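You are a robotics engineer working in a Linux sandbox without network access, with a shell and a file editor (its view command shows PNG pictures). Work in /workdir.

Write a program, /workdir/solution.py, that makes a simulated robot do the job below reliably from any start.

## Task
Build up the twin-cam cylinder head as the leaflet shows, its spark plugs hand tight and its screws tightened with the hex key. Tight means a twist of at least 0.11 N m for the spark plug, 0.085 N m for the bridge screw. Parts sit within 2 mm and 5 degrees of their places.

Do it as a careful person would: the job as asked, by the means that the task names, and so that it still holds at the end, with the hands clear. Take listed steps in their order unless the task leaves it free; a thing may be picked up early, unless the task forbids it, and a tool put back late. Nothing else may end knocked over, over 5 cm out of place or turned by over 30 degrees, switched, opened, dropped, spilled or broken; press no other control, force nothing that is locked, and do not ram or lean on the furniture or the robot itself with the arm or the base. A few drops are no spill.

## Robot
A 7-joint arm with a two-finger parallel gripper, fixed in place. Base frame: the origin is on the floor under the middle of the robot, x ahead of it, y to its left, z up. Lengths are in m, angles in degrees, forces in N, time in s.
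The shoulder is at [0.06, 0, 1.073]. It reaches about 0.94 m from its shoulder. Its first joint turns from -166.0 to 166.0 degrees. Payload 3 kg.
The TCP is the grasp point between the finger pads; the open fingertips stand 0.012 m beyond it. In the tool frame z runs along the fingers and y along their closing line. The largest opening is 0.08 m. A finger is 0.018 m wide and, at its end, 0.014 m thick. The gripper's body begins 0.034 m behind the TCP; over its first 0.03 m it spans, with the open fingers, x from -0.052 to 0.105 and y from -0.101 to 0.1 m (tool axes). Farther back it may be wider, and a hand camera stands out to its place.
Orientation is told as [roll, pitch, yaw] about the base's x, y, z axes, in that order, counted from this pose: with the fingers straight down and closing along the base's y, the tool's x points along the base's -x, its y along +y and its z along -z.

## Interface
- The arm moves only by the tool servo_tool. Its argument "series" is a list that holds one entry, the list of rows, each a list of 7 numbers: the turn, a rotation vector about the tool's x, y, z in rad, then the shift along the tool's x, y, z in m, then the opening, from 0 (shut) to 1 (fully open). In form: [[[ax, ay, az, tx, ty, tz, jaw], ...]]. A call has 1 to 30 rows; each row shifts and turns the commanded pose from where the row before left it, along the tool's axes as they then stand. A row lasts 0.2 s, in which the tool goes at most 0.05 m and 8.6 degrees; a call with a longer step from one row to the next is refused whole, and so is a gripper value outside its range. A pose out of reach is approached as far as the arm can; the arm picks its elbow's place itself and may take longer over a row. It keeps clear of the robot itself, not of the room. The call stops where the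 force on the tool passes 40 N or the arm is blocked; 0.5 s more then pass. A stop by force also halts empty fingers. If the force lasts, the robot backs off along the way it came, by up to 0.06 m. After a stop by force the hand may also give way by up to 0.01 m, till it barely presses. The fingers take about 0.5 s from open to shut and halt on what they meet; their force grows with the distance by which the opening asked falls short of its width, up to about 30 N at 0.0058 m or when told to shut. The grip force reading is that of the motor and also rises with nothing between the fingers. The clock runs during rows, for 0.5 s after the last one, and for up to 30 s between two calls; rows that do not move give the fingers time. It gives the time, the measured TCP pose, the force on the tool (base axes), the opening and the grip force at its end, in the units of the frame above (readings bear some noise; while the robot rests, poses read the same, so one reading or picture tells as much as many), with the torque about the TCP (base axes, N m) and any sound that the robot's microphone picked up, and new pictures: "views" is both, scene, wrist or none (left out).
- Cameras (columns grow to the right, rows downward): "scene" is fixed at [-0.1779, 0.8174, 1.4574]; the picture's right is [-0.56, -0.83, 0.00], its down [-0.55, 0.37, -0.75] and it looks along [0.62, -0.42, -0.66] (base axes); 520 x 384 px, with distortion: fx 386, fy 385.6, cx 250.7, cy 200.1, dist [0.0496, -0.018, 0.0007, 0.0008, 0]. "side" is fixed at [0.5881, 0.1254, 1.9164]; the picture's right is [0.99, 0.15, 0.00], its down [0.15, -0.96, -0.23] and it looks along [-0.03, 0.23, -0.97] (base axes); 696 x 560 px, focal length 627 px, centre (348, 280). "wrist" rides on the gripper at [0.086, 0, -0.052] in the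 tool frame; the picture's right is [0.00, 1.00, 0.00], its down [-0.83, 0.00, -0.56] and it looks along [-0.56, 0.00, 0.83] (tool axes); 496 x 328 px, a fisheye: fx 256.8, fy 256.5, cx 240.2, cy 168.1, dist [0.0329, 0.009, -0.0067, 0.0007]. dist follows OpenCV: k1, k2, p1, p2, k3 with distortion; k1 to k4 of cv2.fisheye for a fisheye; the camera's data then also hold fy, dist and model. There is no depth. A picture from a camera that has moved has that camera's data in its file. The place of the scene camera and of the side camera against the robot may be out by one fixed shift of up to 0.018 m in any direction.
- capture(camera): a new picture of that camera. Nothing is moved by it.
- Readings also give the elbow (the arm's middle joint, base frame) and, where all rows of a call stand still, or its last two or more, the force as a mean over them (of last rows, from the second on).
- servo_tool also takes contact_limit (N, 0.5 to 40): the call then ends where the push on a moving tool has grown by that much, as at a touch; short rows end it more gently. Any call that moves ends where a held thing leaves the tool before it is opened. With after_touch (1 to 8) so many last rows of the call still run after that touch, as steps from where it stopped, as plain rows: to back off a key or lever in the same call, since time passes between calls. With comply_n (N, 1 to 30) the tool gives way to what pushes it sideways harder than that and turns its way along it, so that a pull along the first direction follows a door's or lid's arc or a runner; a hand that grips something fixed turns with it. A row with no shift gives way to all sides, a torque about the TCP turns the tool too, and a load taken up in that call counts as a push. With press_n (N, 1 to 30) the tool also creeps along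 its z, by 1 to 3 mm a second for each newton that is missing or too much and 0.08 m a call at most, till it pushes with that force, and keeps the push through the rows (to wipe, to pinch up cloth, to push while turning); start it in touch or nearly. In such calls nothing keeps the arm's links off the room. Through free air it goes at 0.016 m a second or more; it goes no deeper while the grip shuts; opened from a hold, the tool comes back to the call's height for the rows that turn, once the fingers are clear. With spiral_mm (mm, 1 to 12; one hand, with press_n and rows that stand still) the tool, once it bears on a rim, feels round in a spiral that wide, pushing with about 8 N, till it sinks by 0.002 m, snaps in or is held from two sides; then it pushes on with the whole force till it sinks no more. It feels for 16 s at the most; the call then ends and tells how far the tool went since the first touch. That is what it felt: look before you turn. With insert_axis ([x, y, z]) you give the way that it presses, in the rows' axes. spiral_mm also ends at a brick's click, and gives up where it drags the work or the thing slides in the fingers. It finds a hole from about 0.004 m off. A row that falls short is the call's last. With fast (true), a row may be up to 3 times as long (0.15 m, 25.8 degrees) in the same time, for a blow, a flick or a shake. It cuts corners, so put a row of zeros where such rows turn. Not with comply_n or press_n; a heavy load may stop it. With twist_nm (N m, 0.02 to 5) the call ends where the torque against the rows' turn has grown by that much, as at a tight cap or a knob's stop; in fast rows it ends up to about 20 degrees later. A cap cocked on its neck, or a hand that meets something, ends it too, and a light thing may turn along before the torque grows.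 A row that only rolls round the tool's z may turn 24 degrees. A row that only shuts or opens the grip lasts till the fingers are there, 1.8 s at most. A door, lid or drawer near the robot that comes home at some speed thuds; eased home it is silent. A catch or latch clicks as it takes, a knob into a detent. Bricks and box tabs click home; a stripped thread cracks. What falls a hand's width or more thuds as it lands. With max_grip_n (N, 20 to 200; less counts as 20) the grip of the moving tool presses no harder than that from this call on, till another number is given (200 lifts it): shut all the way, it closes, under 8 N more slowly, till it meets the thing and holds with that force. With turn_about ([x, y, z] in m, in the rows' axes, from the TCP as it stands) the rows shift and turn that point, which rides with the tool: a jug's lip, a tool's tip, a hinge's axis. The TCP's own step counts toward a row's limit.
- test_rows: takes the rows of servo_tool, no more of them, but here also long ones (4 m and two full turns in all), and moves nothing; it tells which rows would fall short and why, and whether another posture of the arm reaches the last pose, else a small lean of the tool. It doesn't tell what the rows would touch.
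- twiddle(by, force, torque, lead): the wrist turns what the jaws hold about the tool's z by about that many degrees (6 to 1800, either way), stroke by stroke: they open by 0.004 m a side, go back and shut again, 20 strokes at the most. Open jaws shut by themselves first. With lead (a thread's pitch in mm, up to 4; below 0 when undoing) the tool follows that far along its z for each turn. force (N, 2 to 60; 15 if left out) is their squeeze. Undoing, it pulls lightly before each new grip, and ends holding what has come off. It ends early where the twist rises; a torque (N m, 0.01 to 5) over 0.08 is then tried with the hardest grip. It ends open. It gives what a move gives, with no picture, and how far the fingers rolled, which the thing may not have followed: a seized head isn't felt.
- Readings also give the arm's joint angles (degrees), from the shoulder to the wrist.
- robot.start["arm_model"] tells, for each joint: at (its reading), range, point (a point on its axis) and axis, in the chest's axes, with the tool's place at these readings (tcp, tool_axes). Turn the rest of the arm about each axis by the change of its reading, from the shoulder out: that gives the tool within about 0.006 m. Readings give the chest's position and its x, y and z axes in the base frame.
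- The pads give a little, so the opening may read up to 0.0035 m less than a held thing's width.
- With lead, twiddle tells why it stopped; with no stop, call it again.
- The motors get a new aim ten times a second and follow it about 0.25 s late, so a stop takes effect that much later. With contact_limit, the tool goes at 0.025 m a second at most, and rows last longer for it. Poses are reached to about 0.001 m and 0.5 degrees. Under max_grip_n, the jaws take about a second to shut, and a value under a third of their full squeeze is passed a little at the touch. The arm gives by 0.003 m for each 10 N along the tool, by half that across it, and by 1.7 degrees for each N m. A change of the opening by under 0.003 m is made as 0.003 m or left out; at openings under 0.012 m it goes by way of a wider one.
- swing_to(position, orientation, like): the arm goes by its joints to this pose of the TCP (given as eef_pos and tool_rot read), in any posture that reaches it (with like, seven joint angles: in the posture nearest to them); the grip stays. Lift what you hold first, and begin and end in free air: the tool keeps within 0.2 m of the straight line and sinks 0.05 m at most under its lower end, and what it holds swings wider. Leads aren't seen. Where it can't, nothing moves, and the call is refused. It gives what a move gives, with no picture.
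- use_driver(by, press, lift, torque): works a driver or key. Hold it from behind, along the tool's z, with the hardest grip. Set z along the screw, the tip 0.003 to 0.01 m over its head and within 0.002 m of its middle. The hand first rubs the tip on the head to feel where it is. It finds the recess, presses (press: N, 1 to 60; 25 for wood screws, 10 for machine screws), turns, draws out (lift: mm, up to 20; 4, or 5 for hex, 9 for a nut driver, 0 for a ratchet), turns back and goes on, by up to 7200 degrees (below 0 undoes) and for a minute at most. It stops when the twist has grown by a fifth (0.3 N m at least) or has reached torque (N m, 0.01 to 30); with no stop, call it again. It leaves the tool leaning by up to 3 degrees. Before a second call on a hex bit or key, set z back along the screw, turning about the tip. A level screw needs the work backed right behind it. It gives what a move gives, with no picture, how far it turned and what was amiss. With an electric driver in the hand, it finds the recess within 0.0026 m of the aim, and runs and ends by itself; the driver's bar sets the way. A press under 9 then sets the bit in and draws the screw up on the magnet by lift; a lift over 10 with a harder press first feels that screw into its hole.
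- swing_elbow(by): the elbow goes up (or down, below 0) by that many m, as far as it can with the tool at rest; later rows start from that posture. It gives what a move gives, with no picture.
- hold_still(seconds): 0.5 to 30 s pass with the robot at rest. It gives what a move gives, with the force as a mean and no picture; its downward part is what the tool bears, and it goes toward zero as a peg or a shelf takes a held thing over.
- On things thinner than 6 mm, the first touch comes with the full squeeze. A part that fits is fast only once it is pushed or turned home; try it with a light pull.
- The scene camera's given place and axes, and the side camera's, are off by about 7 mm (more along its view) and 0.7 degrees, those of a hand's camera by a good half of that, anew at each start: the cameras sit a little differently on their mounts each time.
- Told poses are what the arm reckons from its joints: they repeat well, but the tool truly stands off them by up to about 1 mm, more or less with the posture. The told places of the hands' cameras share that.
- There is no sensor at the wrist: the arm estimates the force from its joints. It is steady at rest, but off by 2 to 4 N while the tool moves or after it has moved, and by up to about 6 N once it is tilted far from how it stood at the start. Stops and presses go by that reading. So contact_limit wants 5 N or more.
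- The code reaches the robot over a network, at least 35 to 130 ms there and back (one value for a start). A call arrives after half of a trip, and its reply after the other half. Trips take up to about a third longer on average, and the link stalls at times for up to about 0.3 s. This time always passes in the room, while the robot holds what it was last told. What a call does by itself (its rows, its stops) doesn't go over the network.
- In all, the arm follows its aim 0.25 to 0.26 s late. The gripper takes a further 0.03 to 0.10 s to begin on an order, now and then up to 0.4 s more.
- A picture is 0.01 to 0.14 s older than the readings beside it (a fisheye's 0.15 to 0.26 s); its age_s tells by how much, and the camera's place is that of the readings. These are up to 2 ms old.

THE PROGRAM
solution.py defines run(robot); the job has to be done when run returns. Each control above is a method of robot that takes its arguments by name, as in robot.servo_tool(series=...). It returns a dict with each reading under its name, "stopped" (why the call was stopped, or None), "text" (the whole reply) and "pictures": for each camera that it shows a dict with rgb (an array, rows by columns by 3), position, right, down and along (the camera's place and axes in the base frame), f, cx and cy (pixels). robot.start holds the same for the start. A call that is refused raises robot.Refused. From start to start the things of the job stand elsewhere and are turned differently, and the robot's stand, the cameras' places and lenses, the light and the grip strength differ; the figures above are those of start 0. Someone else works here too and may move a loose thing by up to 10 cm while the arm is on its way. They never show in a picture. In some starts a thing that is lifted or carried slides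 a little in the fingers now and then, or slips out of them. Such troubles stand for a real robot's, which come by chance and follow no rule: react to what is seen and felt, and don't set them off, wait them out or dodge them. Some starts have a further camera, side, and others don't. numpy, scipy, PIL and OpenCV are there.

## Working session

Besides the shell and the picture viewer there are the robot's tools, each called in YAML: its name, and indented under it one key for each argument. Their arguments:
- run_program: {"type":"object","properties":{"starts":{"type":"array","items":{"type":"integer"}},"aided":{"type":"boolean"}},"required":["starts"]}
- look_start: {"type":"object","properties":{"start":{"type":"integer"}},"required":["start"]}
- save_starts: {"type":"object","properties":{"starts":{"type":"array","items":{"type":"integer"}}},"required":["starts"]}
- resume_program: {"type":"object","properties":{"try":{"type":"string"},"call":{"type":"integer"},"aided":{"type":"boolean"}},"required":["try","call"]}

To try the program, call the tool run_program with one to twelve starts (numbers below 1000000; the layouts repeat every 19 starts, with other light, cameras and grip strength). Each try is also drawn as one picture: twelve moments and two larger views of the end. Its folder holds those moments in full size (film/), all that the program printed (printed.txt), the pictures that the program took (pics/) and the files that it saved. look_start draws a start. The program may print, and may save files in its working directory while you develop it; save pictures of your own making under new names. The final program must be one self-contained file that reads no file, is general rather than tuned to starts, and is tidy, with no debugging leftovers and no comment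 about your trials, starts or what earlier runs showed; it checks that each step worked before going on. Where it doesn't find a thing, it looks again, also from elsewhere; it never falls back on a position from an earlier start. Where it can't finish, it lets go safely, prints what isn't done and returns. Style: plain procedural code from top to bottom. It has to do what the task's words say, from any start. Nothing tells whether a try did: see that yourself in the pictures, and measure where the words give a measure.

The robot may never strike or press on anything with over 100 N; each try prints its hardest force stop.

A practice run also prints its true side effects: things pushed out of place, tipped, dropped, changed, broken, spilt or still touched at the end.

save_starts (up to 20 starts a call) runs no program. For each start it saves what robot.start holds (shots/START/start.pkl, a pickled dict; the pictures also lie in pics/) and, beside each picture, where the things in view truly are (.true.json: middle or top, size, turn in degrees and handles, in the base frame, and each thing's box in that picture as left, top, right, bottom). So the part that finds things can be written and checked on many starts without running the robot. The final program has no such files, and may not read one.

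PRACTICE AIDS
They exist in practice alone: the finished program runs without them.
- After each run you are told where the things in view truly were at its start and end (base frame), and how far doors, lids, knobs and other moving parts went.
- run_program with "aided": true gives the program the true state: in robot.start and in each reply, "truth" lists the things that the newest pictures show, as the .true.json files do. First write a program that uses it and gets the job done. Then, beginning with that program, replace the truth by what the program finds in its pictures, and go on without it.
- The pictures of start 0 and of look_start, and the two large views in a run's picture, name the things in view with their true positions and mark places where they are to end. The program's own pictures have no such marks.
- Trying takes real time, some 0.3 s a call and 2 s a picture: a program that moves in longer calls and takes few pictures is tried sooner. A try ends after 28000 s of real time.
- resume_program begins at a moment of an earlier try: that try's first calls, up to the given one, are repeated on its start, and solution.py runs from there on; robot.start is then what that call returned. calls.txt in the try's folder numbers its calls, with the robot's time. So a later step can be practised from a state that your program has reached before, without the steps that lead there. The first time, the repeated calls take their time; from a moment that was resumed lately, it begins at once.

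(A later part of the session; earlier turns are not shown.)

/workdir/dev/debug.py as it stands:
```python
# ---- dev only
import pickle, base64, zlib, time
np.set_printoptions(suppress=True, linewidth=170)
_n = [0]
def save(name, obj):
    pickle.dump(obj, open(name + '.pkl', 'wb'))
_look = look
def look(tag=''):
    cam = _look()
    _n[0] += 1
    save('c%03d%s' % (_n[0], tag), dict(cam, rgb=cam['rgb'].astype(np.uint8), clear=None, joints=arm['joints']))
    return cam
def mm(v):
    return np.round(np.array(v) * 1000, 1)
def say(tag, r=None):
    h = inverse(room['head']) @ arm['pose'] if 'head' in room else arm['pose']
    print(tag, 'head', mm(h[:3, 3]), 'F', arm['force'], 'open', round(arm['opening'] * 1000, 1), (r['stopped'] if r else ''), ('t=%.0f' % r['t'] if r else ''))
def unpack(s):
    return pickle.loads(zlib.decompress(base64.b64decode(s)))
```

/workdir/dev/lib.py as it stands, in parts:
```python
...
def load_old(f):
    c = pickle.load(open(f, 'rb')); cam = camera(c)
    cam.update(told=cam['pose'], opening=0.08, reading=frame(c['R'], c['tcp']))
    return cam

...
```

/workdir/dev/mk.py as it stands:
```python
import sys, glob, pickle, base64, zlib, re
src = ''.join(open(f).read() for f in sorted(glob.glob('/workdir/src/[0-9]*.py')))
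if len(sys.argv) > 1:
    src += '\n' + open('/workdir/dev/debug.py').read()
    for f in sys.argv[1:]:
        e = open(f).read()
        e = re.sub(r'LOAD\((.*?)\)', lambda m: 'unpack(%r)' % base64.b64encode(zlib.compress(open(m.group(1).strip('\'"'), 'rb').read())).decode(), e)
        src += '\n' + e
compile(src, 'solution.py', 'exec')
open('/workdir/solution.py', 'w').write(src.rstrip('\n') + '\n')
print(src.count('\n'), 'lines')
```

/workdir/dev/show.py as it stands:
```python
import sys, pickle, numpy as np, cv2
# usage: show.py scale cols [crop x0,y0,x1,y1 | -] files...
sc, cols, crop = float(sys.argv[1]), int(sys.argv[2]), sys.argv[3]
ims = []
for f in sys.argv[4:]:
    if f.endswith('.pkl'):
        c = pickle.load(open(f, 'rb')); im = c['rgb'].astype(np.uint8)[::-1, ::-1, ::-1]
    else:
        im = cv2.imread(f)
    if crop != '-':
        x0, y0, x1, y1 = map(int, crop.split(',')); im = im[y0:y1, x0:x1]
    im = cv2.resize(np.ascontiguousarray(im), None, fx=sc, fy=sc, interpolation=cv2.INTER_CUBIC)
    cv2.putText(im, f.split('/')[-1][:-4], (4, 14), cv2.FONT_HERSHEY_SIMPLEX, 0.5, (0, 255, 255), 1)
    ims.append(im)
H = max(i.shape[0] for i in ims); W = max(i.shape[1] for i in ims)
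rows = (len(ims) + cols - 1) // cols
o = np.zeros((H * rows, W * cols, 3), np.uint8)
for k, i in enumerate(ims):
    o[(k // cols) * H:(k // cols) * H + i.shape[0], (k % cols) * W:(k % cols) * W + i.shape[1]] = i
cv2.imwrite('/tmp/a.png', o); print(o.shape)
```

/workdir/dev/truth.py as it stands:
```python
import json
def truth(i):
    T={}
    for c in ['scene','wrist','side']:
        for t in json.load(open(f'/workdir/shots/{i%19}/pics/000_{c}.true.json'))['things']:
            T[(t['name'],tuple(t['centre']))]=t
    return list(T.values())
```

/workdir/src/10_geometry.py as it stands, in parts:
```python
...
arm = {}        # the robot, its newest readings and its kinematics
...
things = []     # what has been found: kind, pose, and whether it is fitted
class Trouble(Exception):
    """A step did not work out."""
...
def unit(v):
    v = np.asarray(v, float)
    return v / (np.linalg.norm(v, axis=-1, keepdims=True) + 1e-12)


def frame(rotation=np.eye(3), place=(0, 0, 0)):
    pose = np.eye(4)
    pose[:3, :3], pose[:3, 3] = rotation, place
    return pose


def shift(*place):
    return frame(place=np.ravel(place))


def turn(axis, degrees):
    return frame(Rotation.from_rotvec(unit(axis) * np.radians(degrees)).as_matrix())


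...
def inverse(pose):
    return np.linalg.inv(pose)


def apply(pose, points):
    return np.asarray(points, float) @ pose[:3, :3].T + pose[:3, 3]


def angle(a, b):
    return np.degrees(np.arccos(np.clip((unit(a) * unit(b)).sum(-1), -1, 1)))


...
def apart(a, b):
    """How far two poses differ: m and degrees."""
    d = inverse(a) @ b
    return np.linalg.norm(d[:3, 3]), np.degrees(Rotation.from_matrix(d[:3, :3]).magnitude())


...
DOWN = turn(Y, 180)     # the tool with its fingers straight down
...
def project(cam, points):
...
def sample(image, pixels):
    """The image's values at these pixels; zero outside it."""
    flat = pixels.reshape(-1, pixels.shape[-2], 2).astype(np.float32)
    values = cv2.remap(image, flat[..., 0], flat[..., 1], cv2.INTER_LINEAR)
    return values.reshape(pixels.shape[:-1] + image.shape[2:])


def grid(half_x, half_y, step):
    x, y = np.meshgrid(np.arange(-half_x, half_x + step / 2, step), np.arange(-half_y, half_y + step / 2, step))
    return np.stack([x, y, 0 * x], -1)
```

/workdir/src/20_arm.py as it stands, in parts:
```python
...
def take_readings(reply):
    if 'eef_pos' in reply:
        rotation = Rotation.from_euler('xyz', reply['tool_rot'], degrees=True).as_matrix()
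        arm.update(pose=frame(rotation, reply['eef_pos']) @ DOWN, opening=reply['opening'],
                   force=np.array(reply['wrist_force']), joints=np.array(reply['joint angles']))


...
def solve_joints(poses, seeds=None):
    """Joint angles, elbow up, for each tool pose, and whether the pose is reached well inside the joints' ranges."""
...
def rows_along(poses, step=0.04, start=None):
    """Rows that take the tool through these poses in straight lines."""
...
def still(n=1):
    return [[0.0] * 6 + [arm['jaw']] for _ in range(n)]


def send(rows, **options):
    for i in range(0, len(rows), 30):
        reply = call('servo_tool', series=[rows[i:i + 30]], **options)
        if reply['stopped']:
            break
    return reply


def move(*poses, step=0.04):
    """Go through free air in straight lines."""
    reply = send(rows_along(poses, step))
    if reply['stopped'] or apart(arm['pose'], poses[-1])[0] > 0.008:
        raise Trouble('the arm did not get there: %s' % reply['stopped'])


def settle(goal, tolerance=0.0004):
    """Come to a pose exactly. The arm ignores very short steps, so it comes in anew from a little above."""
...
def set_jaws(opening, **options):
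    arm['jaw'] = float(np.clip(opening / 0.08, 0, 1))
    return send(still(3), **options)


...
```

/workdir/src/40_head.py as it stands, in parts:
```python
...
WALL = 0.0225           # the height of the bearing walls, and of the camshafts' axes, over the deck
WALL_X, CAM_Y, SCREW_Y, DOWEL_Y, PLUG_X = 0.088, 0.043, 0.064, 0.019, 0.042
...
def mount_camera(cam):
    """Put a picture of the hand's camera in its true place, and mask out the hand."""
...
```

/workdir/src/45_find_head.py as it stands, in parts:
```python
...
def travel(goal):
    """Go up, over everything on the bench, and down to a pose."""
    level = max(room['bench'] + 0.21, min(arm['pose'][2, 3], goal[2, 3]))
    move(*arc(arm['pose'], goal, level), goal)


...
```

View /tmp/a.png

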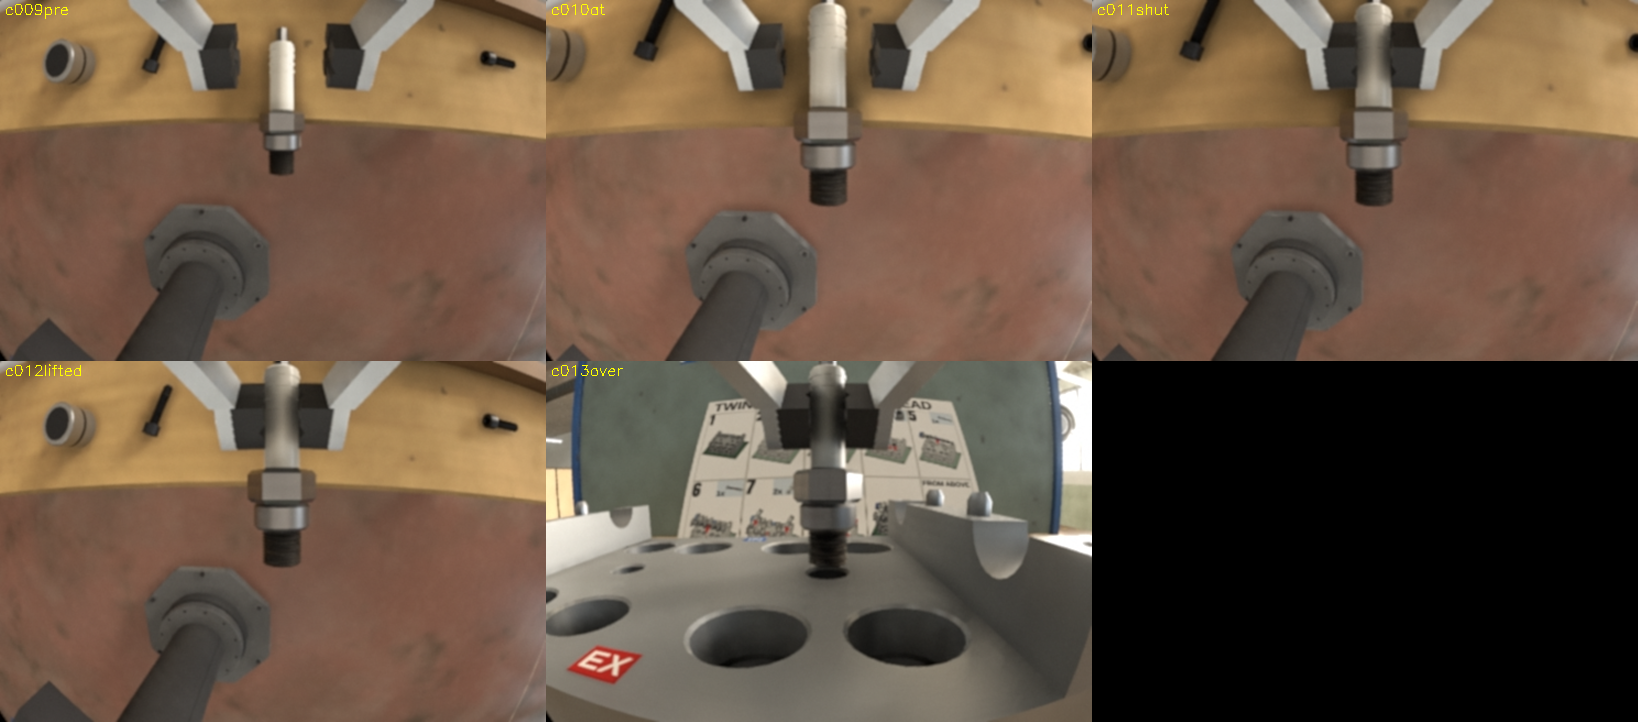

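```bash
cd /workdir; cat >> dev/debug.py <<'E'
_calls = [0]
_call = call
def call(name, **k):
    r = _call(name, **k)
    _calls[0] += 1
    return r
def checkpoint(name):
    save('cp_' + name, ({k: v for k, v in arm.items() if k != 'robot'}, room, things, _calls[0], _n[0]))
    print('checkpoint', name, 'call', _calls[0])
def restore(robot, cp):
    arm.update(cp[0], robot=robot); room.update(cp[1]); things[:] = cp[2]; _calls[0] = cp[3]; _n[0] = cp[4]
    take_readings(robot.start)
def tool_pose(place, zdir, xdir):
    z = unit(zdir); x = unit(xdir - (xdir @ z) * z)
    return frame(np.array([x, np.cross(z, x), z]).T, place)
def tail(r):
    return ' | '.join(l for l in r['text'].split('\n') if not l.startswith(('chest', 'elbow', 'joint angles', 'tool_rot', 'eef', 'wrist_f')))
E
python3 - <<'E'
import pickle, numpy as np
st=pickle.load(open('shots/0/start.pkl','rb'))
room=pickle.load(open('runs/008_start0/room.pkl','rb'))
pickle.dump((dict(model=st['arm_model'],chest=np.array(st['chest position']),jaw=0.0),room,[],48,13),open('/tmp/cp.pkl','wb'))
E
cat > dev/e6.py <<'E'
def run(robot):
    restore(robot, LOAD('/tmp/cp.pkl'))
    seat = LOAD('runs/008_start0/seat.pkl')
    H = room['head']
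    r = send(rows_along([shift(0, 0, -0.015) @ seat], 0.002), contact_limit=6); say('touch', r); print(mm((arm['pose'] - seat)[:3, 3]))
    look('in')
    checkpoint('in')
    set_jaws(0.03); look('free')
    move(shift(0, 0, 0.06) @ arm['pose'])
    top = H @ shift(PLUG_X, 0, 0.052) @ turn(Z, 90) @ DOWN
    move(shift(0, 0, 0.05) @ top); look('above')
    move(shift(0, 0, 0.01) @ top); settle(top); say('top'); look('top')
    checkpoint('top')
    for k in range(3):
        r = call('twiddle', by=1800, force=15, torque=0.15, lead=1.25); say('tw', r); print(tail(r))
        look('tw')
        if r['stopped']: break
E
python3 dev/mk.py dev/e6.py
```

```text
598 lines
```

resume_program:
  try: "008_start0"
  call: 48

```text
start 0: the program ran to its end; ended at 235 s after 17 calls; force stops 0; side effects: none; picture: runs/009_start0/film.png
truly, at the start (base frame, m): large tappet middle [0.404, 0.539, 0.752], turned -155.0 degrees; large tappet middle [0.351, 0.584, 0.752], turned -72.0 degrees; large tappet middle [0.489, 0.376, 0.752], turned 19.0 degrees; large tappet middle [0.26, 0.649, 0.752], turned 178.0 degrees; small tappet middle [0.361, 0.445, 0.752], turned -87.0 degrees; small tappet middle [0.471, 0.293, 0.752], turned -98.0 degrees; small tappet middle [0.419, 0.474, 0.752], turned 132.0 degrees; small tappet middle [0.214, 0.744, 0.752], turned -170.0 degrees; inlet camshaft middle [0.407, 0.655, 0.776], turned -40.0 degrees; exhaust camshaft middle [0.462, 0.713, 0.776], turned -40.0 degrees; bearing bridge middle [0.791, 0.272, 0.749], turned 74.0 degrees; bearing bridge middle [0.925, 0.088, 0.749], turned -130.0 degrees; spark plug middle [0.543, 0.181, 0.75], turned 136.0 degrees; spark plug middle [0.739, 0.202, 0.75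], turned -145.0 degrees; bridge screw middle [0.803, 0.447, 0.744], turned 114.0 degrees; bridge screw middle [0.672, 0.107, 0.744], turned 27.0 degrees
truly, at the end (base frame, m): large tappet middle [0.404, 0.539, 0.752], turned -155.0 degrees; large tappet middle [0.351, 0.584, 0.752], turned -72.0 degrees; large tappet middle [0.489, 0.376, 0.752], turned 19.0 degrees; large tappet middle [0.26, 0.649, 0.752], turned 178.0 degrees; small tappet middle [0.361, 0.445, 0.752], turned -87.0 degrees; small tappet middle [0.471, 0.293, 0.752], turned -98.0 degrees; small tappet middle [0.419, 0.474, 0.752], turned 132.0 degrees; small tappet middle [0.214, 0.744, 0.752], turned -170.0 degrees; inlet camshaft middle [0.407, 0.655, 0.776], turned -40.0 degrees; exhaust camshaft middle [0.462, 0.713, 0.776], turned -40.0 degrees; bearing bridge middle [0.791, 0.272, 0.749], turned 74.0 degrees; bearing bridge middle [0.925, 0.088, 0.749], turned -130.0 degrees; spark plug middle [0.673, 0.402, 0.848], turned 141.0 degrees; spark plug middle [0.739, 0.202, 0.75], turned -145.0 degrees; bridge screw middle [0.803, 0.447, 0.744], turned 114.0 degrees; bridge screw middle [0.672, 0.107, 0.744], turned 27.0 degrees
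touch head [41.5 -6.9 46.6] F [0.1 1.9 3.1] open 11.0 stopped in row 8: the force on the tool changed by as much as was asked; the commanded pose now lies on the row's line, as far along as the tool got t=98
[-1.   0.4 -5.5]
checkpoint in call 50
top head [41.6  0.5 52.3] F [ 0.5 -0.7  1.8] open 29.9  
checkpoint top call 61
tw head [42.  -0.5 49.1] F [1.1 0.  1. ] open 20.0 None t=181
t: 180.7 | mean force: [0.99, 0.03, 0.98] | torque: [0.18, 0.03, 0.07] | opening: 0.02 | gripper_force: 0.1 | fingers rolled: 1200.0 | strokes: 8
tw head [41.7 -0.5 47.2] F [0.3 0.6 0.7] open 20.7 the twist at the wrist rose to the torque asked for t=234
t: 233.6 | mean force: [0.32, 0.63, 0.84] | torque: [0.1, -0.14, -0.08] | opening: 0.0207 | gripper_force: 0.0 | fingers rolled: 595.0 | strokes: 6 | stopped: the twist at the wrist rose to the torque asked for
```

```bash
cd /workdir; python3 dev/show.py 1.1 3 - runs/009_start0/c0*.pkl; cut -c1-100 runs/009_start0/calls.txt | tail -18
```

```text
(722, 1638, 3)
48 95.7 s servo_tool
49 97.9 s servo_tool
50 98.8 s servo_tool
51 100.6 s servo_tool
52 101.6 s servo_tool
53 102.6 s servo_tool
54 104.4 s servo_tool
55 105.3 s servo_tool
56 106.3 s servo_tool
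57 107.5 s servo_tool
58 108.6 s servo_tool
59 110.0 s servo_tool
60 111.1 s servo_tool
61 112.1 s servo_tool
62 180.7 s twiddle
63 181.8 s servo_tool
64 233.6 s twiddle
65 234.8 s servo_tool
```

View /tmp/a.png

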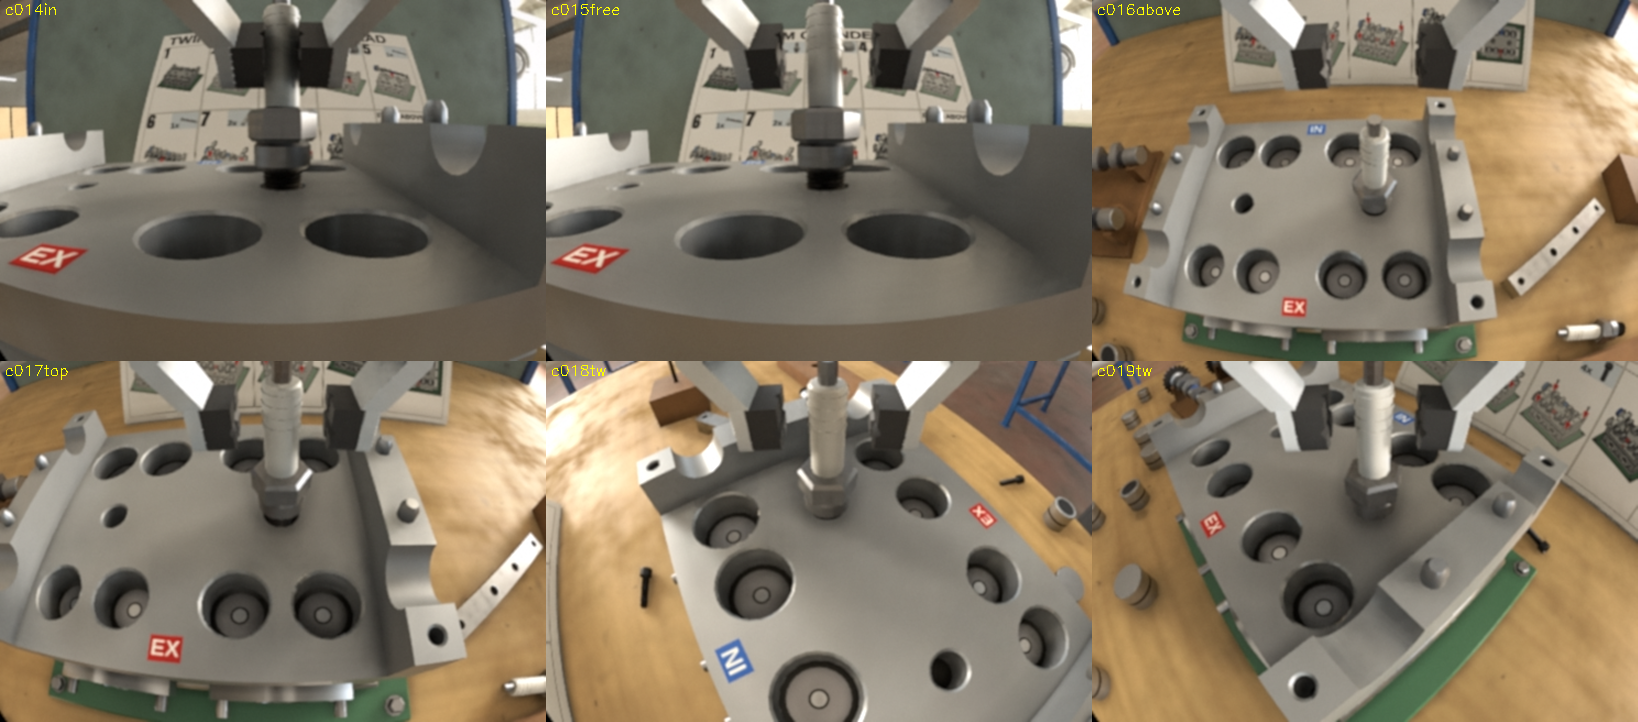

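```bash
cd /workdir; cat > dev/e7.py <<'E'
def run(robot):
    restore(robot, LOAD('runs/009_start0/cp_top.pkl')); _calls[0] = 65
    H = room['head']
    for tq in (0.15, 0.2, 0.3, 0.6):
        r = call('twiddle', by=180, force=15, torque=tq, lead=1.25); say('tw', r); print(tail(r))
        look('tw')
    set_jaws(0.04)
    move(shift(0, 0, 0.08) @ arm['pose'])
    # tappet
    for c, bx, pitch, rad in (((0.489, 0.376), 0.0595, 20, 0.015), ((0.404, 0.539), 0.0245, 20, 0.015)):
        tap = shift(c[0], c[1], 0.764)
        g = tap @ turn(Z, 45) @ shift(0, 0, 0.0144 - 0.013) @ turn(Y, -pitch) @ DOWN
        set_jaws(0.045)
        travel(shift(0, 0, 0.05) @ g); move(shift(0, 0, 0.01) @ g); settle(g)
        r = set_jaws(0); say('tappet', r); look('tap')
        hold = inverse(arm['pose']) @ tap
        move(shift(0, 0, 0.05) @ g)
        tgt = H @ shift(bx, CAM_Y, 0.024)
        a = min((angle((tgt @ turn(Z, a) @ inverse(hold))[:3, 2] * [1, 1, 0], H[:3, 0] * (-1 if bx > 0.04 else 1)), a) for a in range(0, 360, 3))[1]
        seat = tgt @ turn(Z, a) @ inverse(hold)
        print(solve_joints([seat]))
        travel(shift(0, 0, 0.06) @ seat); move(shift(0, 0, 0.012) @ seat); settle(shift(0, 0, 0.003) @ seat); look('tapover')
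        r = send(rows_along([shift(0, 0, -0.009) @ seat], 0.002), contact_limit=6); say('touch', r); print(mm((arm['pose'] - seat)[:3, 3]))
        set_jaws(0.038); look('tapfree')
        move(shift(0, 0, 0.06) @ arm['pose'])
    look('taps')
    checkpoint('taps')
    # inlet cam
    cam = shift(0.407, 0.655, 0.776) @ turn(Z, -40) @ shift(0.0125, 0, 0)
    g = cam @ shift(-0.005, 0, 0.003) @ turn(Z, 180) @ DOWN
    print(solve_joints([g]))
    set_jaws(0.035)
    travel(shift(0, 0, 0.05) @ g); move(shift(0, 0, 0.01) @ g); settle(g); look('cam0'); say('before', call('hold_still', seconds=1))
    r = set_jaws(0); say('cam', r); look('cam1')
    hold = inverse(arm['pose']) @ cam
    move(shift(0, 0, 0.05) @ g); look('cam2'); r = call('hold_still', seconds=1); print(tail(r))
    seat = H @ shift(0, CAM_Y, WALL) @ inverse(hold)
    print(solve_joints([seat]))
    travel(shift(0, 0, 0.06) @ seat); move(shift(0, 0, 0.03) @ seat); settle(shift(0, 0, 0.02) @ seat); look('camover')
    r = send(rows_along([shift(0, 0, -0.003) @ seat], 0.002), contact_limit=8); say('touch', r); print(mm((arm['pose'] - seat)[:3, 3]))
    look('camin')
    set_jaws(0.03); look('camfree')
    move(shift(0, 0, 0.08) @ arm['pose']); look('camup')
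    checkpoint('cam')
E
python3 dev/mk.py dev/e7.py
```

```text
625 lines
```

resume_program:
  try: "009_start0"
  call: 65

```text
start 0: the program ran to its end; ended at 445 s after 79 calls; force stops 0; side effects: none; picture: runs/010_start0/film.png
truly, at the start (base frame, m): large tappet middle [0.404, 0.539, 0.752], turned -155.0 degrees; large tappet middle [0.351, 0.584, 0.752], turned -72.0 degrees; large tappet middle [0.489, 0.376, 0.752], turned 19.0 degrees; large tappet middle [0.26, 0.649, 0.752], turned 178.0 degrees; small tappet middle [0.361, 0.445, 0.752], turned -87.0 degrees; small tappet middle [0.471, 0.293, 0.752], turned -98.0 degrees; small tappet middle [0.419, 0.474, 0.752], turned 132.0 degrees; small tappet middle [0.214, 0.744, 0.752], turned -170.0 degrees; inlet camshaft middle [0.407, 0.655, 0.776], turned -40.0 degrees; exhaust camshaft middle [0.462, 0.713, 0.776], turned -40.0 degrees; bearing bridge middle [0.791, 0.272, 0.749], turned 74.0 degrees; bearing bridge middle [0.925, 0.088, 0.749], turned -130.0 degrees; spark plug middle [0.543, 0.181, 0.75], turned 136.0 degrees; spark plug middle [0.739, 0.202, 0.75], turned -145.0 degrees; bridge screw middle [0.803, 0.447, 0.744], turned 114.0 degrees; bridge screw middle [0.672, 0.107, 0.744], turned 27.0 degrees
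truly, at the end (base frame, m): large tappet middle [0.691, 0.444, 0.819], turned 116.0 degrees; large tappet middle [0.351, 0.584, 0.752], turned -72.0 degrees; large tappet middle [0.716, 0.42, 0.819], turned 109.0 degrees; large tappet middle [0.26, 0.649, 0.752], turned 178.0 degrees; small tappet middle [0.361, 0.445, 0.752], turned -87.0 degrees; small tappet middle [0.471, 0.293, 0.752], turned -98.0 degrees; small tappet middle [0.419, 0.474, 0.752], turned 132.0 degrees; small tappet middle [0.214, 0.744, 0.752], turned -170.0 degrees; inlet camshaft middle [0.665, 0.471, 0.844], turned -45.0 degrees; exhaust camshaft middle [0.462, 0.713, 0.776], turned -40.0 degrees; bearing bridge middle [0.791, 0.272, 0.749], turned 74.0 degrees; bearing bridge middle [0.925, 0.088, 0.749], turned -130.0 degrees; spark plug middle [0.673, 0.402, 0.848], turned 135.0 degrees; spark plug middle [0.739, 0.202, 0.75], turned -145.0 degrees; bridge screw middle [0.803, 0.447, 0.744], turned 114.0 degrees; bridge screw middle [0.672, 0.107, 0.744], turned 27.0 degrees
gers rolled: 129.0 | strokes: 3 | stopped: the twist at the wrist rose to the torque asked for
tw head [37.2 -3.1 48.7] F [0.2 0.3 0.6] open 19.8 None t=282
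t: 281.5 | mean force: [-0.14, 0.35, 0.49] | torque: [0.18, -0.11, 0.07] | opening: 0.0198 | gripper_force: 0.1 | fingers rolled: 180.0 | strokes: 3
tw head [42.3  0.7 49.2] F [ 0.8 -0.2  1.1] open 19.8 it turns too hard, or the strokes slip, at about 0.27 N m t=315
t: 315.2 | mean force: [0.56, -0.2, 0.99] | torque: [0.12, 0.02, 0.01] | opening: 0.0198 | gripper_force: 0.0 | fingers rolled: 137.0 | strokes: 4 | stopped: it turns too hard, or the strokes slip, at about 0.27 N m
tw head [40.9 -0.7 50. ] F [-0.1  0.7  1. ] open 19.8 None t=333
t: 332.9 | mean force: [0.31, 0.57, 0.83] | torque: [-0.02, -0.14, -0.06] | opening: 0.0198 | gripper_force: 0.2 | fingers rolled: 180.0 | strokes: 3
tappet head [ -71.  -149.   -56.3] F [-1.   1.7  2.7] open 28.8 None t=346
(array([[  27.18661357,   67.25615612,    2.12643045,   44.52166636,   17.77539031,   74.94242504, -112.52255613]]), array([ True]))
touch head [58.6 42.8 23.2] F [0.8 0.5 0.8] open 28.8 stopped in row 5: the force on the tool changed by as much as was asked; the commanded pose now lies on the row's line, as far along as the tool got t=362
[-0.7  0.4 -2.3]
tappet head [-246.2  -94.1  -56.4] F [0.4 1.6 1.5] open 29.0 None t=378
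(array([[ 40.46218532,  56.35898415,  -2.42740153,  65.80539828, -21.1724663 ,  57.77469647,  95.48902635]]), array([ True]))
touch head [23.9 43.1 23.9] F [ 0.4 -0.1  1.5] open 29.0 stopped in row 5: the force on the tool changed by as much as was asked; the commanded pose now lies on the row's line, as far along as the tool got t=394
[-0.2  0.5 -1.5]
checkpoint taps call 116
(array([[ 61.52244857,  56.54474119,   0.00120132,  74.89407837,   0.00061819,  48.5575409 , -78.48433635]]), array([ True]))
before head [-318.7   -8.8  -43.2] F [0.9 0.  0.6] open 35.2 None t=420
cam head [-318.8   -8.7  -43.1] F [1.3 0.6 0.7] open 17.6 None t=421
t: 425.9 | mean force: [0.84, 0.26, -6.1] | torque: [-0.05, -0.28, 0.0] | opening: 0.0176 | gripper_force: 30.0
(array([[ 37.19633728,  56.14867445,   0.02758288,  64.79607278,   0.23693443,  58.88064077, -97.87725018]]), array([ True]))
touch head [-6.1 42.6 26.2] F [-2.4  0.4 -4.7] open 17.6 stopped in row 12: the force on the tool changed by as much as was asked; the commanded pose now lies on the row's line, as far along as the tool got t=440
[-1.6  0.1  1. ]
checkpoint cam call 144
```

```bash
cd /workdir; head -8 runs/010_start0/printed.txt; python3 dev/show.py 0.8 4 - $(ls runs/010_start0/c0*.pkl | tail -n +4)
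```

```text
tw head [40.5 -1.  48. ] F [ 1.3 -0.3  0.7] open 19.6 the twist at the wrist rose to the torque asked for t=252
t: 252.2 | mean force: [1.23, -0.1, 0.48] | torque: [0.17, -0.03, -0.13] | opening: 0.0196 | gripper_force: 0.2 | fingers rolled: 129.0 | strokes: 3 | stopped: the twist at the wrist rose to the torque asked for
tw head [37.2 -3.1 48.7] F [0.2 0.3 0.6] open 19.8 None t=282
t: 281.5 | mean force: [-0.14, 0.35, 0.49] | torque: [0.18, -0.11, 0.07] | opening: 0.0198 | gripper_force: 0.1 | fingers rolled: 180.0 | strokes: 3
tw head [42.3  0.7 49.2] F [ 0.8 -0.2  1.1] open 19.8 it turns too hard, or the strokes slip, at about 0.27 N m t=315
t: 315.2 | mean force: [0.56, -0.2, 0.99] | torque: [0.12, 0.02, 0.01] | opening: 0.0198 | gripper_force: 0.0 | fingers rolled: 137.0 | strokes: 4 | stopped: it turns too hard, or the strokes slip, at about 0.27 N m
tw head [40.9 -0.7 50. ] F [-0.1  0.7  1. ] open 19.8 None t=333
t: 332.9 | mean force: [0.31, 0.57, 0.83] | torque: [-0.02, -0.14, -0.06] | opening: 0.0198 | gripper_force: 0.2 | fingers rolled: 180.0 | strokes: 3
(1048, 1588, 3)
```

View /tmp/a.png

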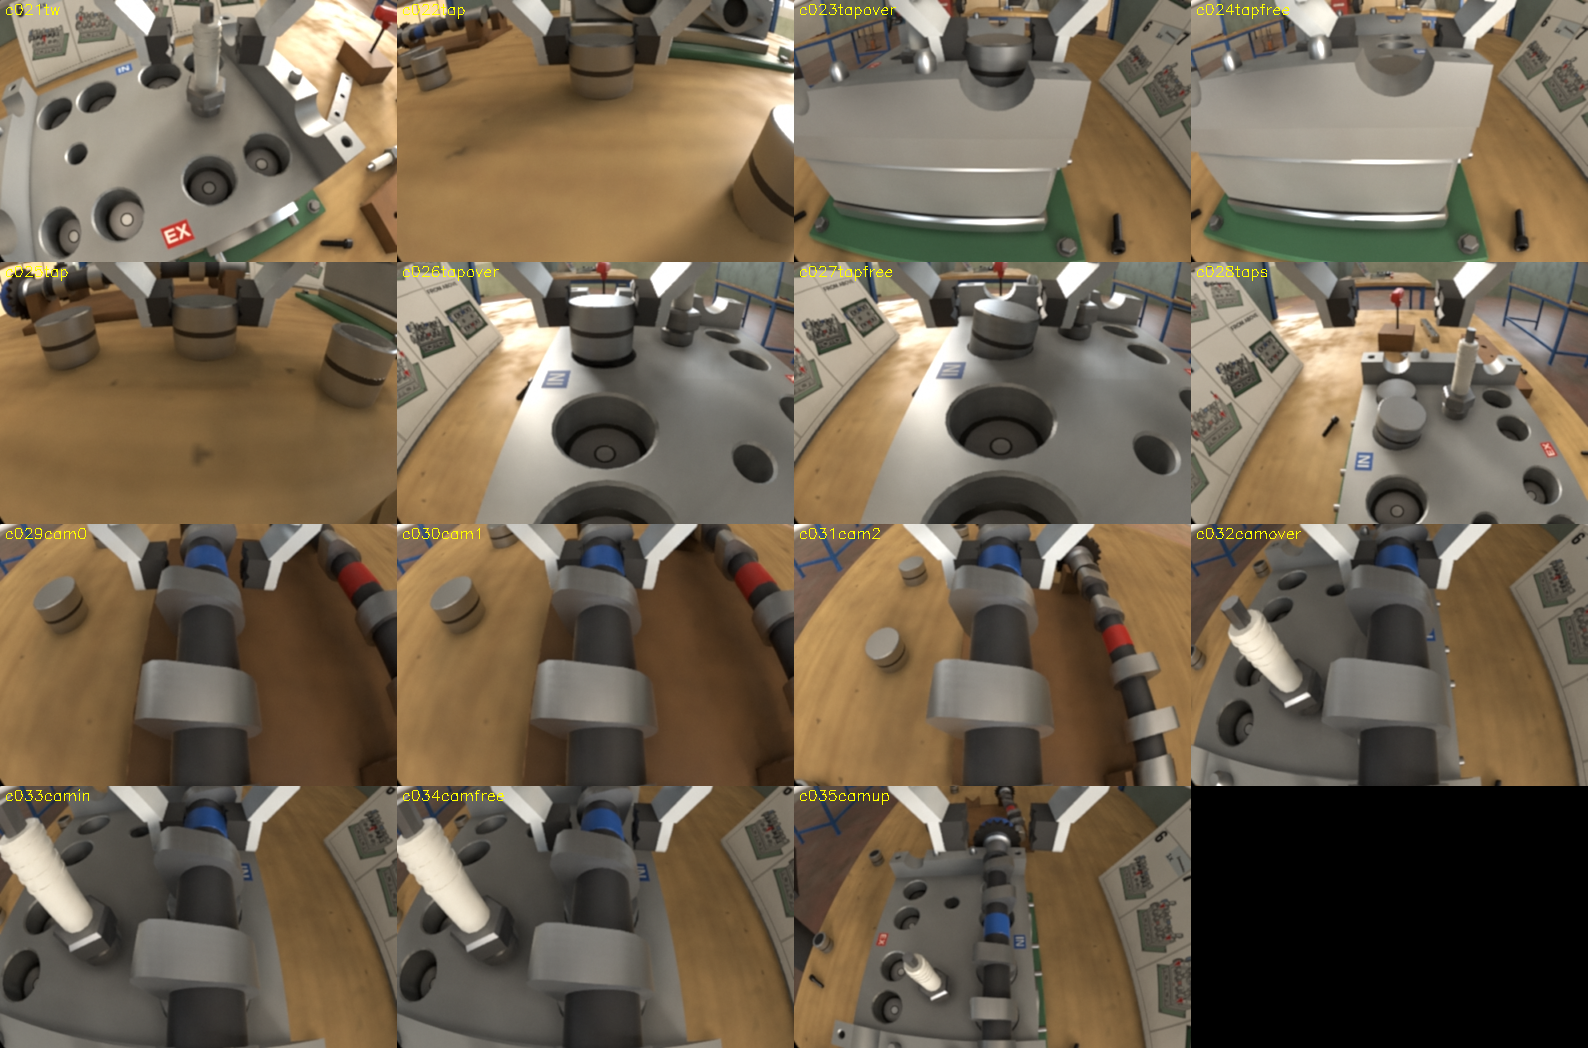

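```bash
cd /workdir; cat > dev/e8.py <<'E'
def run(robot):
    restore(robot, LOAD('runs/010_start0/cp_taps.pkl'))
    H = room['head']
    # press on the cocked one
    p = H @ shift(0.0245, CAM_Y, 0.05) @ turn(Z, 90) @ DOWN
    move(shift(0, 0, 0.04) @ p); set_jaws(0); move(p)
    r = send(rows_along([shift(0, 0, -0.03) @ p], 0.002), contact_limit=10); say('press', r)
    move(shift(0, 0, 0.04) @ p)
    pitch = 20
    for c, bx, by, off, how in (((0.351, 0.584), -0.0245, 1, (0.0008, 0), 'limit'), ((0.26, 0.649), -0.0595, 1, (0, 0.0012), 'comply'),
                                ((0.361, 0.445), 0.0245, -1, (0.0012, 0), 'press'), ((0.471, 0.293), 0.0595, -1, (0.0015, 0.001), 'spiral'),
                                ((0.419, 0.474), -0.0245, -1, (0.0, 0.001), 'limit')):
        tap = shift(c[0], c[1], 0.764)
        g = tap @ turn(Z, 45) @ shift(0, 0, 0.0144 - 0.012) @ turn(Y, pitch) @ DOWN
        set_jaws(0.045)
        travel(shift(0, 0, 0.05) @ g); move(shift(0, 0, 0.01) @ g); settle(g)
        r = set_jaws(0); say('tappet ' + how, r)
        hold = inverse(arm['pose']) @ tap
        move(shift(0, 0, 0.05) @ g)
        tgt = H @ shift(bx + off[0], by * CAM_Y + off[1], 0.024)
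        lean = H[:3, 0] * (-1 if abs(bx) > 0.04 else 1) * np.sign(bx)
        a = min((angle((tgt @ turn(Z, a) @ inverse(hold))[:3, 2] * [1, 1, 0], lean), a) for a in range(0, 360, 3))[1]
        seat = tgt @ turn(Z, a) @ inverse(hold)
        travel(shift(0, 0, 0.06) @ seat); move(shift(0, 0, 0.012) @ seat); settle(shift(0, 0, 0.002) @ seat); look('tapover')
        axis = [float(v) for v in arm['pose'][:3, :3].T @ -Z]
        if how == 'limit':
            r = send(rows_along([shift(0, 0, -0.008) @ seat], 0.002), contact_limit=20)
        elif how == 'comply':
            r = send(rows_along([shift(0, 0, -0.008) @ seat], 0.001), contact_limit=20, comply_n=2)
        elif how == 'press':
            r = send(still(10), press_n=12, insert_axis=axis)
        else:
            r = send(still(10), press_n=10, insert_axis=axis, spiral_mm=3)
        say(' in', r); print('  ', mm((inverse(H) @ arm['pose'] - inverse(H) @ seat)[:3, 3]), apart(arm['pose'], seat)[1], tail(r))
        look('tapin')
        set_jaws(0.038); look('tapfree')
        move(shift(0, 0, 0.06) @ arm['pose'])
    look('taps')
    checkpoint('taps')
E
python3 dev/mk.py dev/e8.py
```

```text
620 lines
```

resume_program:
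  try: "010_start0"
  call: 116

```text
start 0: the program crashed; ended at 473 s after 45 calls; force stops 0; side effects: none; picture: runs/011_start0/film.png
truly, at the start (base frame, m): large tappet middle [0.404, 0.539, 0.752], turned -155.0 degrees; large tappet middle [0.351, 0.584, 0.752], turned -72.0 degrees; large tappet middle [0.489, 0.376, 0.752], turned 19.0 degrees; large tappet middle [0.26, 0.649, 0.752], turned 178.0 degrees; small tappet middle [0.361, 0.445, 0.752], turned -87.0 degrees; small tappet middle [0.471, 0.293, 0.752], turned -98.0 degrees; small tappet middle [0.419, 0.474, 0.752], turned 132.0 degrees; small tappet middle [0.214, 0.744, 0.752], turned -170.0 degrees; inlet camshaft middle [0.407, 0.655, 0.776], turned -40.0 degrees; exhaust camshaft middle [0.462, 0.713, 0.776], turned -40.0 degrees; bearing bridge middle [0.791, 0.272, 0.749], turned 74.0 degrees; bearing bridge middle [0.925, 0.088, 0.749], turned -130.0 degrees; spark plug middle [0.543, 0.181, 0.75], turned 136.0 degrees; spark plug middle [0.739, 0.202, 0.75], turned -145.0 degrees; bridge screw middle [0.803, 0.447, 0.744], turned 114.0 degrees; bridge screw middle [0.672, 0.107, 0.744], turned 27.0 degrees
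truly, at the end (base frame, m): large tappet middle [0.691, 0.444, 0.819], turned 116.0 degrees; large tappet middle [0.657, 0.479, 0.819], turned -162.0 degrees; large tappet middle [0.716, 0.42, 0.819], turned 109.0 degrees; large tappet middle [0.632, 0.502, 0.829], turned -97.0 degrees; small tappet middle [0.361, 0.445, 0.752], turned -87.0 degrees; small tappet middle [0.471, 0.293, 0.752], turned -98.0 degrees; small tappet middle [0.419, 0.474, 0.752], turned 132.0 degrees; small tappet middle [0.214, 0.744, 0.752], turned -170.0 degrees; inlet camshaft middle [0.407, 0.655, 0.776], turned -40.0 degrees; exhaust camshaft middle [0.462, 0.713, 0.776], turned -40.0 degrees; bearing bridge middle [0.791, 0.272, 0.749], turned 74.0 degrees; bearing bridge middle [0.925, 0.088, 0.749], turned -130.0 degrees; spark plug middle [0.673, 0.402, 0.848], turned 135.0 degrees; spark plug middle [0.739, 0.202, 0.75], turned -145.0 degrees; bridge screw middle [0.803, 0.447, 0.744], turned 114.0 degrees; bridge screw middle [0.672, 0.107, 0.744], turned 27.0 degrees
press head [24.3 43.4 21.4] F [-0.3 -0.5  5.7] open 0.0 None t=407
tappet limit head [-315.4  -99.8  -55.7] F [ 0.  -1.2  1.1] open 29.0 None t=421
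 in head [-25.2  42.5  17.8] F [-1.8  2.7  1.3] open 29.0 None t=434
   [-1.4 -0.3 -8.3] 0.23293350403153892 t: 433.5 | torque: [-0.06, -0.08, 0.16] | opening: 0.029 | gripper_force: 29.4 | joints allow a turn about the tool's z of: [50.0, -300.0]
tappet comply head [-425.5 -118.7  -55.7] F [ 1.  -0.2 -0.1] open 28.8 None t=451
 in head [-59.4  45.2  26.2] F [-1.5 -2.3 13.5] open 28.8 None t=468
   [-0.4  0.6  0.1] 0.4702449868885682 t: 467.7 | torque: [0.22, -0.09, 0.01] | opening: 0.0288 | gripper_force: 30.0 | joints allow a turn about the tool's z of: [210.0, -140.0]
Traceback (most recent call last):
  File "solution.py", line 618, in run
    move(shift(0, 0, 0.06) @ arm['pose'])
    ~~~~^^^^^^^^^^^^^^^^^^^^^^^^^^^^^^^^^
  File "solution.py", line 244, in move
    raise Trouble('the arm did not get there: %s' % reply['stopped'])
<run_path>.Trouble: the arm did not get there: None
```

```bash
cd /workdir; python3 - <<'E'
s=open('src/20_arm.py').read()
s=s.replace("""    reply = send(rows_along(poses, step))
    if reply['stopped'] or apart(arm['pose'], poses[-1])[0] > 0.008:
        raise Trouble('the arm did not get there: %s' % reply['stopped'])
""","""    for way in (poses, poses[-1:]):
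        reply = send(rows_along(way, step))
        off, askew = apart(arm['pose'], poses[-1])
        if reply['stopped'] or off > 0.03:
            break
        if off < 0.004 and askew < 2:
            return
    raise Trouble('the arm did not get there: %s' % reply['stopped'])
""")
open('src/20_arm.py','w').write(s)
s=open('dev/e8.py').read()
s=s.replace("(0, 0.0012), 'comply'","(0, 0.0012), 'limit'")
open('dev/e8.py','w').write(s)
E
python3 dev/mk.py dev/e8.py
```

```text
625 lines
```

resume_program:
  try: "010_start0"
  call: 116

```text
start 0: the program ran to its end; ended at 574 s after 109 calls; force stops 0; side effects: none; picture: runs/012_start0/film.png
truly, at the start (base frame, m): large tappet middle [0.404, 0.539, 0.752], turned -155.0 degrees; large tappet middle [0.351, 0.584, 0.752], turned -72.0 degrees; large tappet middle [0.489, 0.376, 0.752], turned 19.0 degrees; large tappet middle [0.26, 0.649, 0.752], turned 178.0 degrees; small tappet middle [0.361, 0.445, 0.752], turned -87.0 degrees; small tappet middle [0.471, 0.293, 0.752], turned -98.0 degrees; small tappet middle [0.419, 0.474, 0.752], turned 132.0 degrees; small tappet middle [0.214, 0.744, 0.752], turned -170.0 degrees; inlet camshaft middle [0.407, 0.655, 0.776], turned -40.0 degrees; exhaust camshaft middle [0.462, 0.713, 0.776], turned -40.0 degrees; bearing bridge middle [0.791, 0.272, 0.749], turned 74.0 degrees; bearing bridge middle [0.925, 0.088, 0.749], turned -130.0 degrees; spark plug middle [0.543, 0.181, 0.75], turned 136.0 degrees; spark plug middle [0.739, 0.202, 0.75], turned -145.0 degrees; bridge screw middle [0.803, 0.447, 0.744], turned 114.0 degrees; bridge screw middle [0.672, 0.107, 0.744], turned 27.0 degrees
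truly, at the end (base frame, m): large tappet middle [0.691, 0.444, 0.819], turned 116.0 degrees; large tappet middle [0.655, 0.479, 0.829], turned -161.0 degrees; large tappet middle [0.716, 0.42, 0.819], turned 109.0 degrees; large tappet middle [0.632, 0.504, 0.819], turned -88.0 degrees; small tappet middle [0.63, 0.384, 0.819], turned 0.0 degrees; small tappet middle [0.655, 0.359, 0.819], turned 172.0 degrees; small tappet middle [0.594, 0.418, 0.828], turned 42.0 degrees; small tappet middle [0.214, 0.744, 0.752], turned -170.0 degrees; inlet camshaft middle [0.407, 0.655, 0.776], turned -40.0 degrees; exhaust camshaft middle [0.462, 0.713, 0.776], turned -40.0 degrees; bearing bridge middle [0.791, 0.272, 0.749], turned 74.0 degrees; bearing bridge middle [0.925, 0.088, 0.749], turned -130.0 degrees; spark plug middle [0.673, 0.402, 0.848], turned 135.0 degrees; spark plug middle [0.739, 0.202, 0.75], turned -145.0 degrees; bridge screw middle [0.803, 0.447, 0.744], turned 114.0 degrees; bridge screw middle [0.672, 0.107, 0.744], turned 27.0 degrees
press head [24.4 42.9 21.6] F [ 1.3 -0.5  4.2] open 0.0 None t=407
tappet limit head [-316.3  -99.6  -55.6] F [ 0.  -1.3  1.3] open 29.0 None t=421
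 in head [-24.4  43.8  25.7] F [-7.7 -2.6 15.7] open 29.0 None t=436
   [-0.9  0.1 -0.5] 0.33059336243337284 t: 435.5 | torque: [-0.18, -0.11, 0.04] | opening: 0.029 | gripper_force: 29.9 | joints allow a turn about the tool's z of: [50.0, -300.0]
tappet limit head [-425.6 -118.4  -55.6] F [ 0.6 -0.8  1. ] open 28.8 None t=451
 in head [-59.1  44.   26. ] F [-3.6 -5.6 12.5] open 28.8 None t=464
   [ 0.3 -0.4 -0.2] 0.1393900324602749 t: 464.3 | torque: [0.13, 0.04, 0.07] | opening: 0.0288 | gripper_force: 29.9 | joints allow a turn about the tool's z of: [210.0, -140.0]
tappet press head [-210.7 -190.9  -55.9] F [ 1.4 -0.6 -0.4] open 25.1 None t=483
 in head [ 24.3 -43.6  14.8] F [-3.8 -2.5 10.8] open 25.1 None t=499
   [ -1.4  -0.  -11.1] 0.32441393553066944 t: 499.3 | mean force: [-2.53, -1.61, 7.29] | torque: [0.09, 0.34, -0.02] | opening: 0.0251 | gripper_force: 30.2 | joints allow a turn about the tool's z of: [240.0, -150.0]
tappet spiral head [ -24.2 -220.9  -55.6] F [ 0.7 -1.1  0. ] open 25.1 None t=518
 in head [ 59.  -43.9  14.7] F [-0.2  0.8  0.7] open 25.1 stopped in row 10: it sank and bears again, or is held from two sides; the commanded pose is now the measured one t=534
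   [ -1.6  -1.2 -11.5] 0.2646822271278238 t: 533.5 | mean force: [-1.7, 0.49, 6.2] | torque: [0.01, -0.07, -0.01] | opening: 0.0251 | gripper_force: 30.0 | joints allow a turn about the tool's z of: [70.0, -300.0] | the tool went since the first touch: [-0.0012, -0.0003, -0.0105] | stopped in row 10: it sank and bears again, or is held from two sides; the commanded pose is now the measured one
tappet limit head [-189.3 -129.4  -55.7] F [ 1.6 -1.2  2.1] open 25.1 None t=552
 in head [-25.1 -43.1  24.6] F [-6.9 -1.8 13.2] open 25.1 None t=567
   [-0.6 -0.6 -1.5] 0.060440329995773846 t: 567.1 | torque: [-0.31, -0.06, 0.1] | opening: 0.0251 | gripper_force: 30.2 | joints allow a turn about the tool's z of: [60.0, -310.0]
checkpoint taps call 225
```

```bash
cd /workdir/dev; cat > ortho.py <<'E'
from lib import *
s=int(sys.argv[1]); z=float(sys.argv[2])
room.update(pickle.load(open(f'room{s}.pkl','rb')))
cams=[mount_camera(load_old(f)) for f in sorted(glob.glob(f'../runs/005_start{s}/s_*.pkl'))]
H=room['head']
G=apply(H@shift(0,-0.02,z-H[2,3]),grid(0.65,0.27,0.001))[::-1]
best=np.zeros(G.shape[:2]); out=np.zeros(G.shape,np.float32)
for c in cams:
    px=project(c,G); d=G-c['pose'][:3,3]; w=sample(c['clear'],px)*(-unit(d)[...,2])**3/np.linalg.norm(d,axis=2)
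    m=w>best; out[m]=sample(c['rgb'],px)[m]; best[m]=w[m]
cv2.imwrite('/tmp/a.png',out[:,:,::-1])
from truth import truth
for t in truth(s):
    if 'tappet' not in t['name']: print(t['name'],t['centre'],t['yaw'],t['tilt'],np.round(apply(inverse(H),t['centre']),3))
E
python3 ortho.py 4 0.744
```

```text
inlet camshaft [0.509, 0.291, 0.759] -136.0 81 [-0.146  0.005 -0.063]
exhaust camshaft [0.473, 0.485, 0.776] -44.0 0 [-0.309  0.117 -0.046]
bearing bridge [0.579, -0.093, 0.749] -125.0 0 [ 0.175 -0.217 -0.073]
bearing bridge [0.804, 0.039, 0.749] -57.0 0 [ 0.241  0.036 -0.073]
spark plug [0.905, -0.17, 0.75] 9.0 90 [ 0.46  -0.041 -0.072]
spark plug [0.538, 0.081, 0.75] -54.0 99 [ 0.023 -0.123 -0.072]
bridge screw [0.736, 0.265, 0.744] 17.0 84 [ 0.033  0.147 -0.078]
bridge screw [0.76, 0.074, 0.744] -25.0 84 [ 0.185  0.029 -0.078][ WARN:0@1.868] global loadsave.cpp:1063 imwrite_ Unsupported depth image for selected encoder is fallbacked to CV_8U.
```

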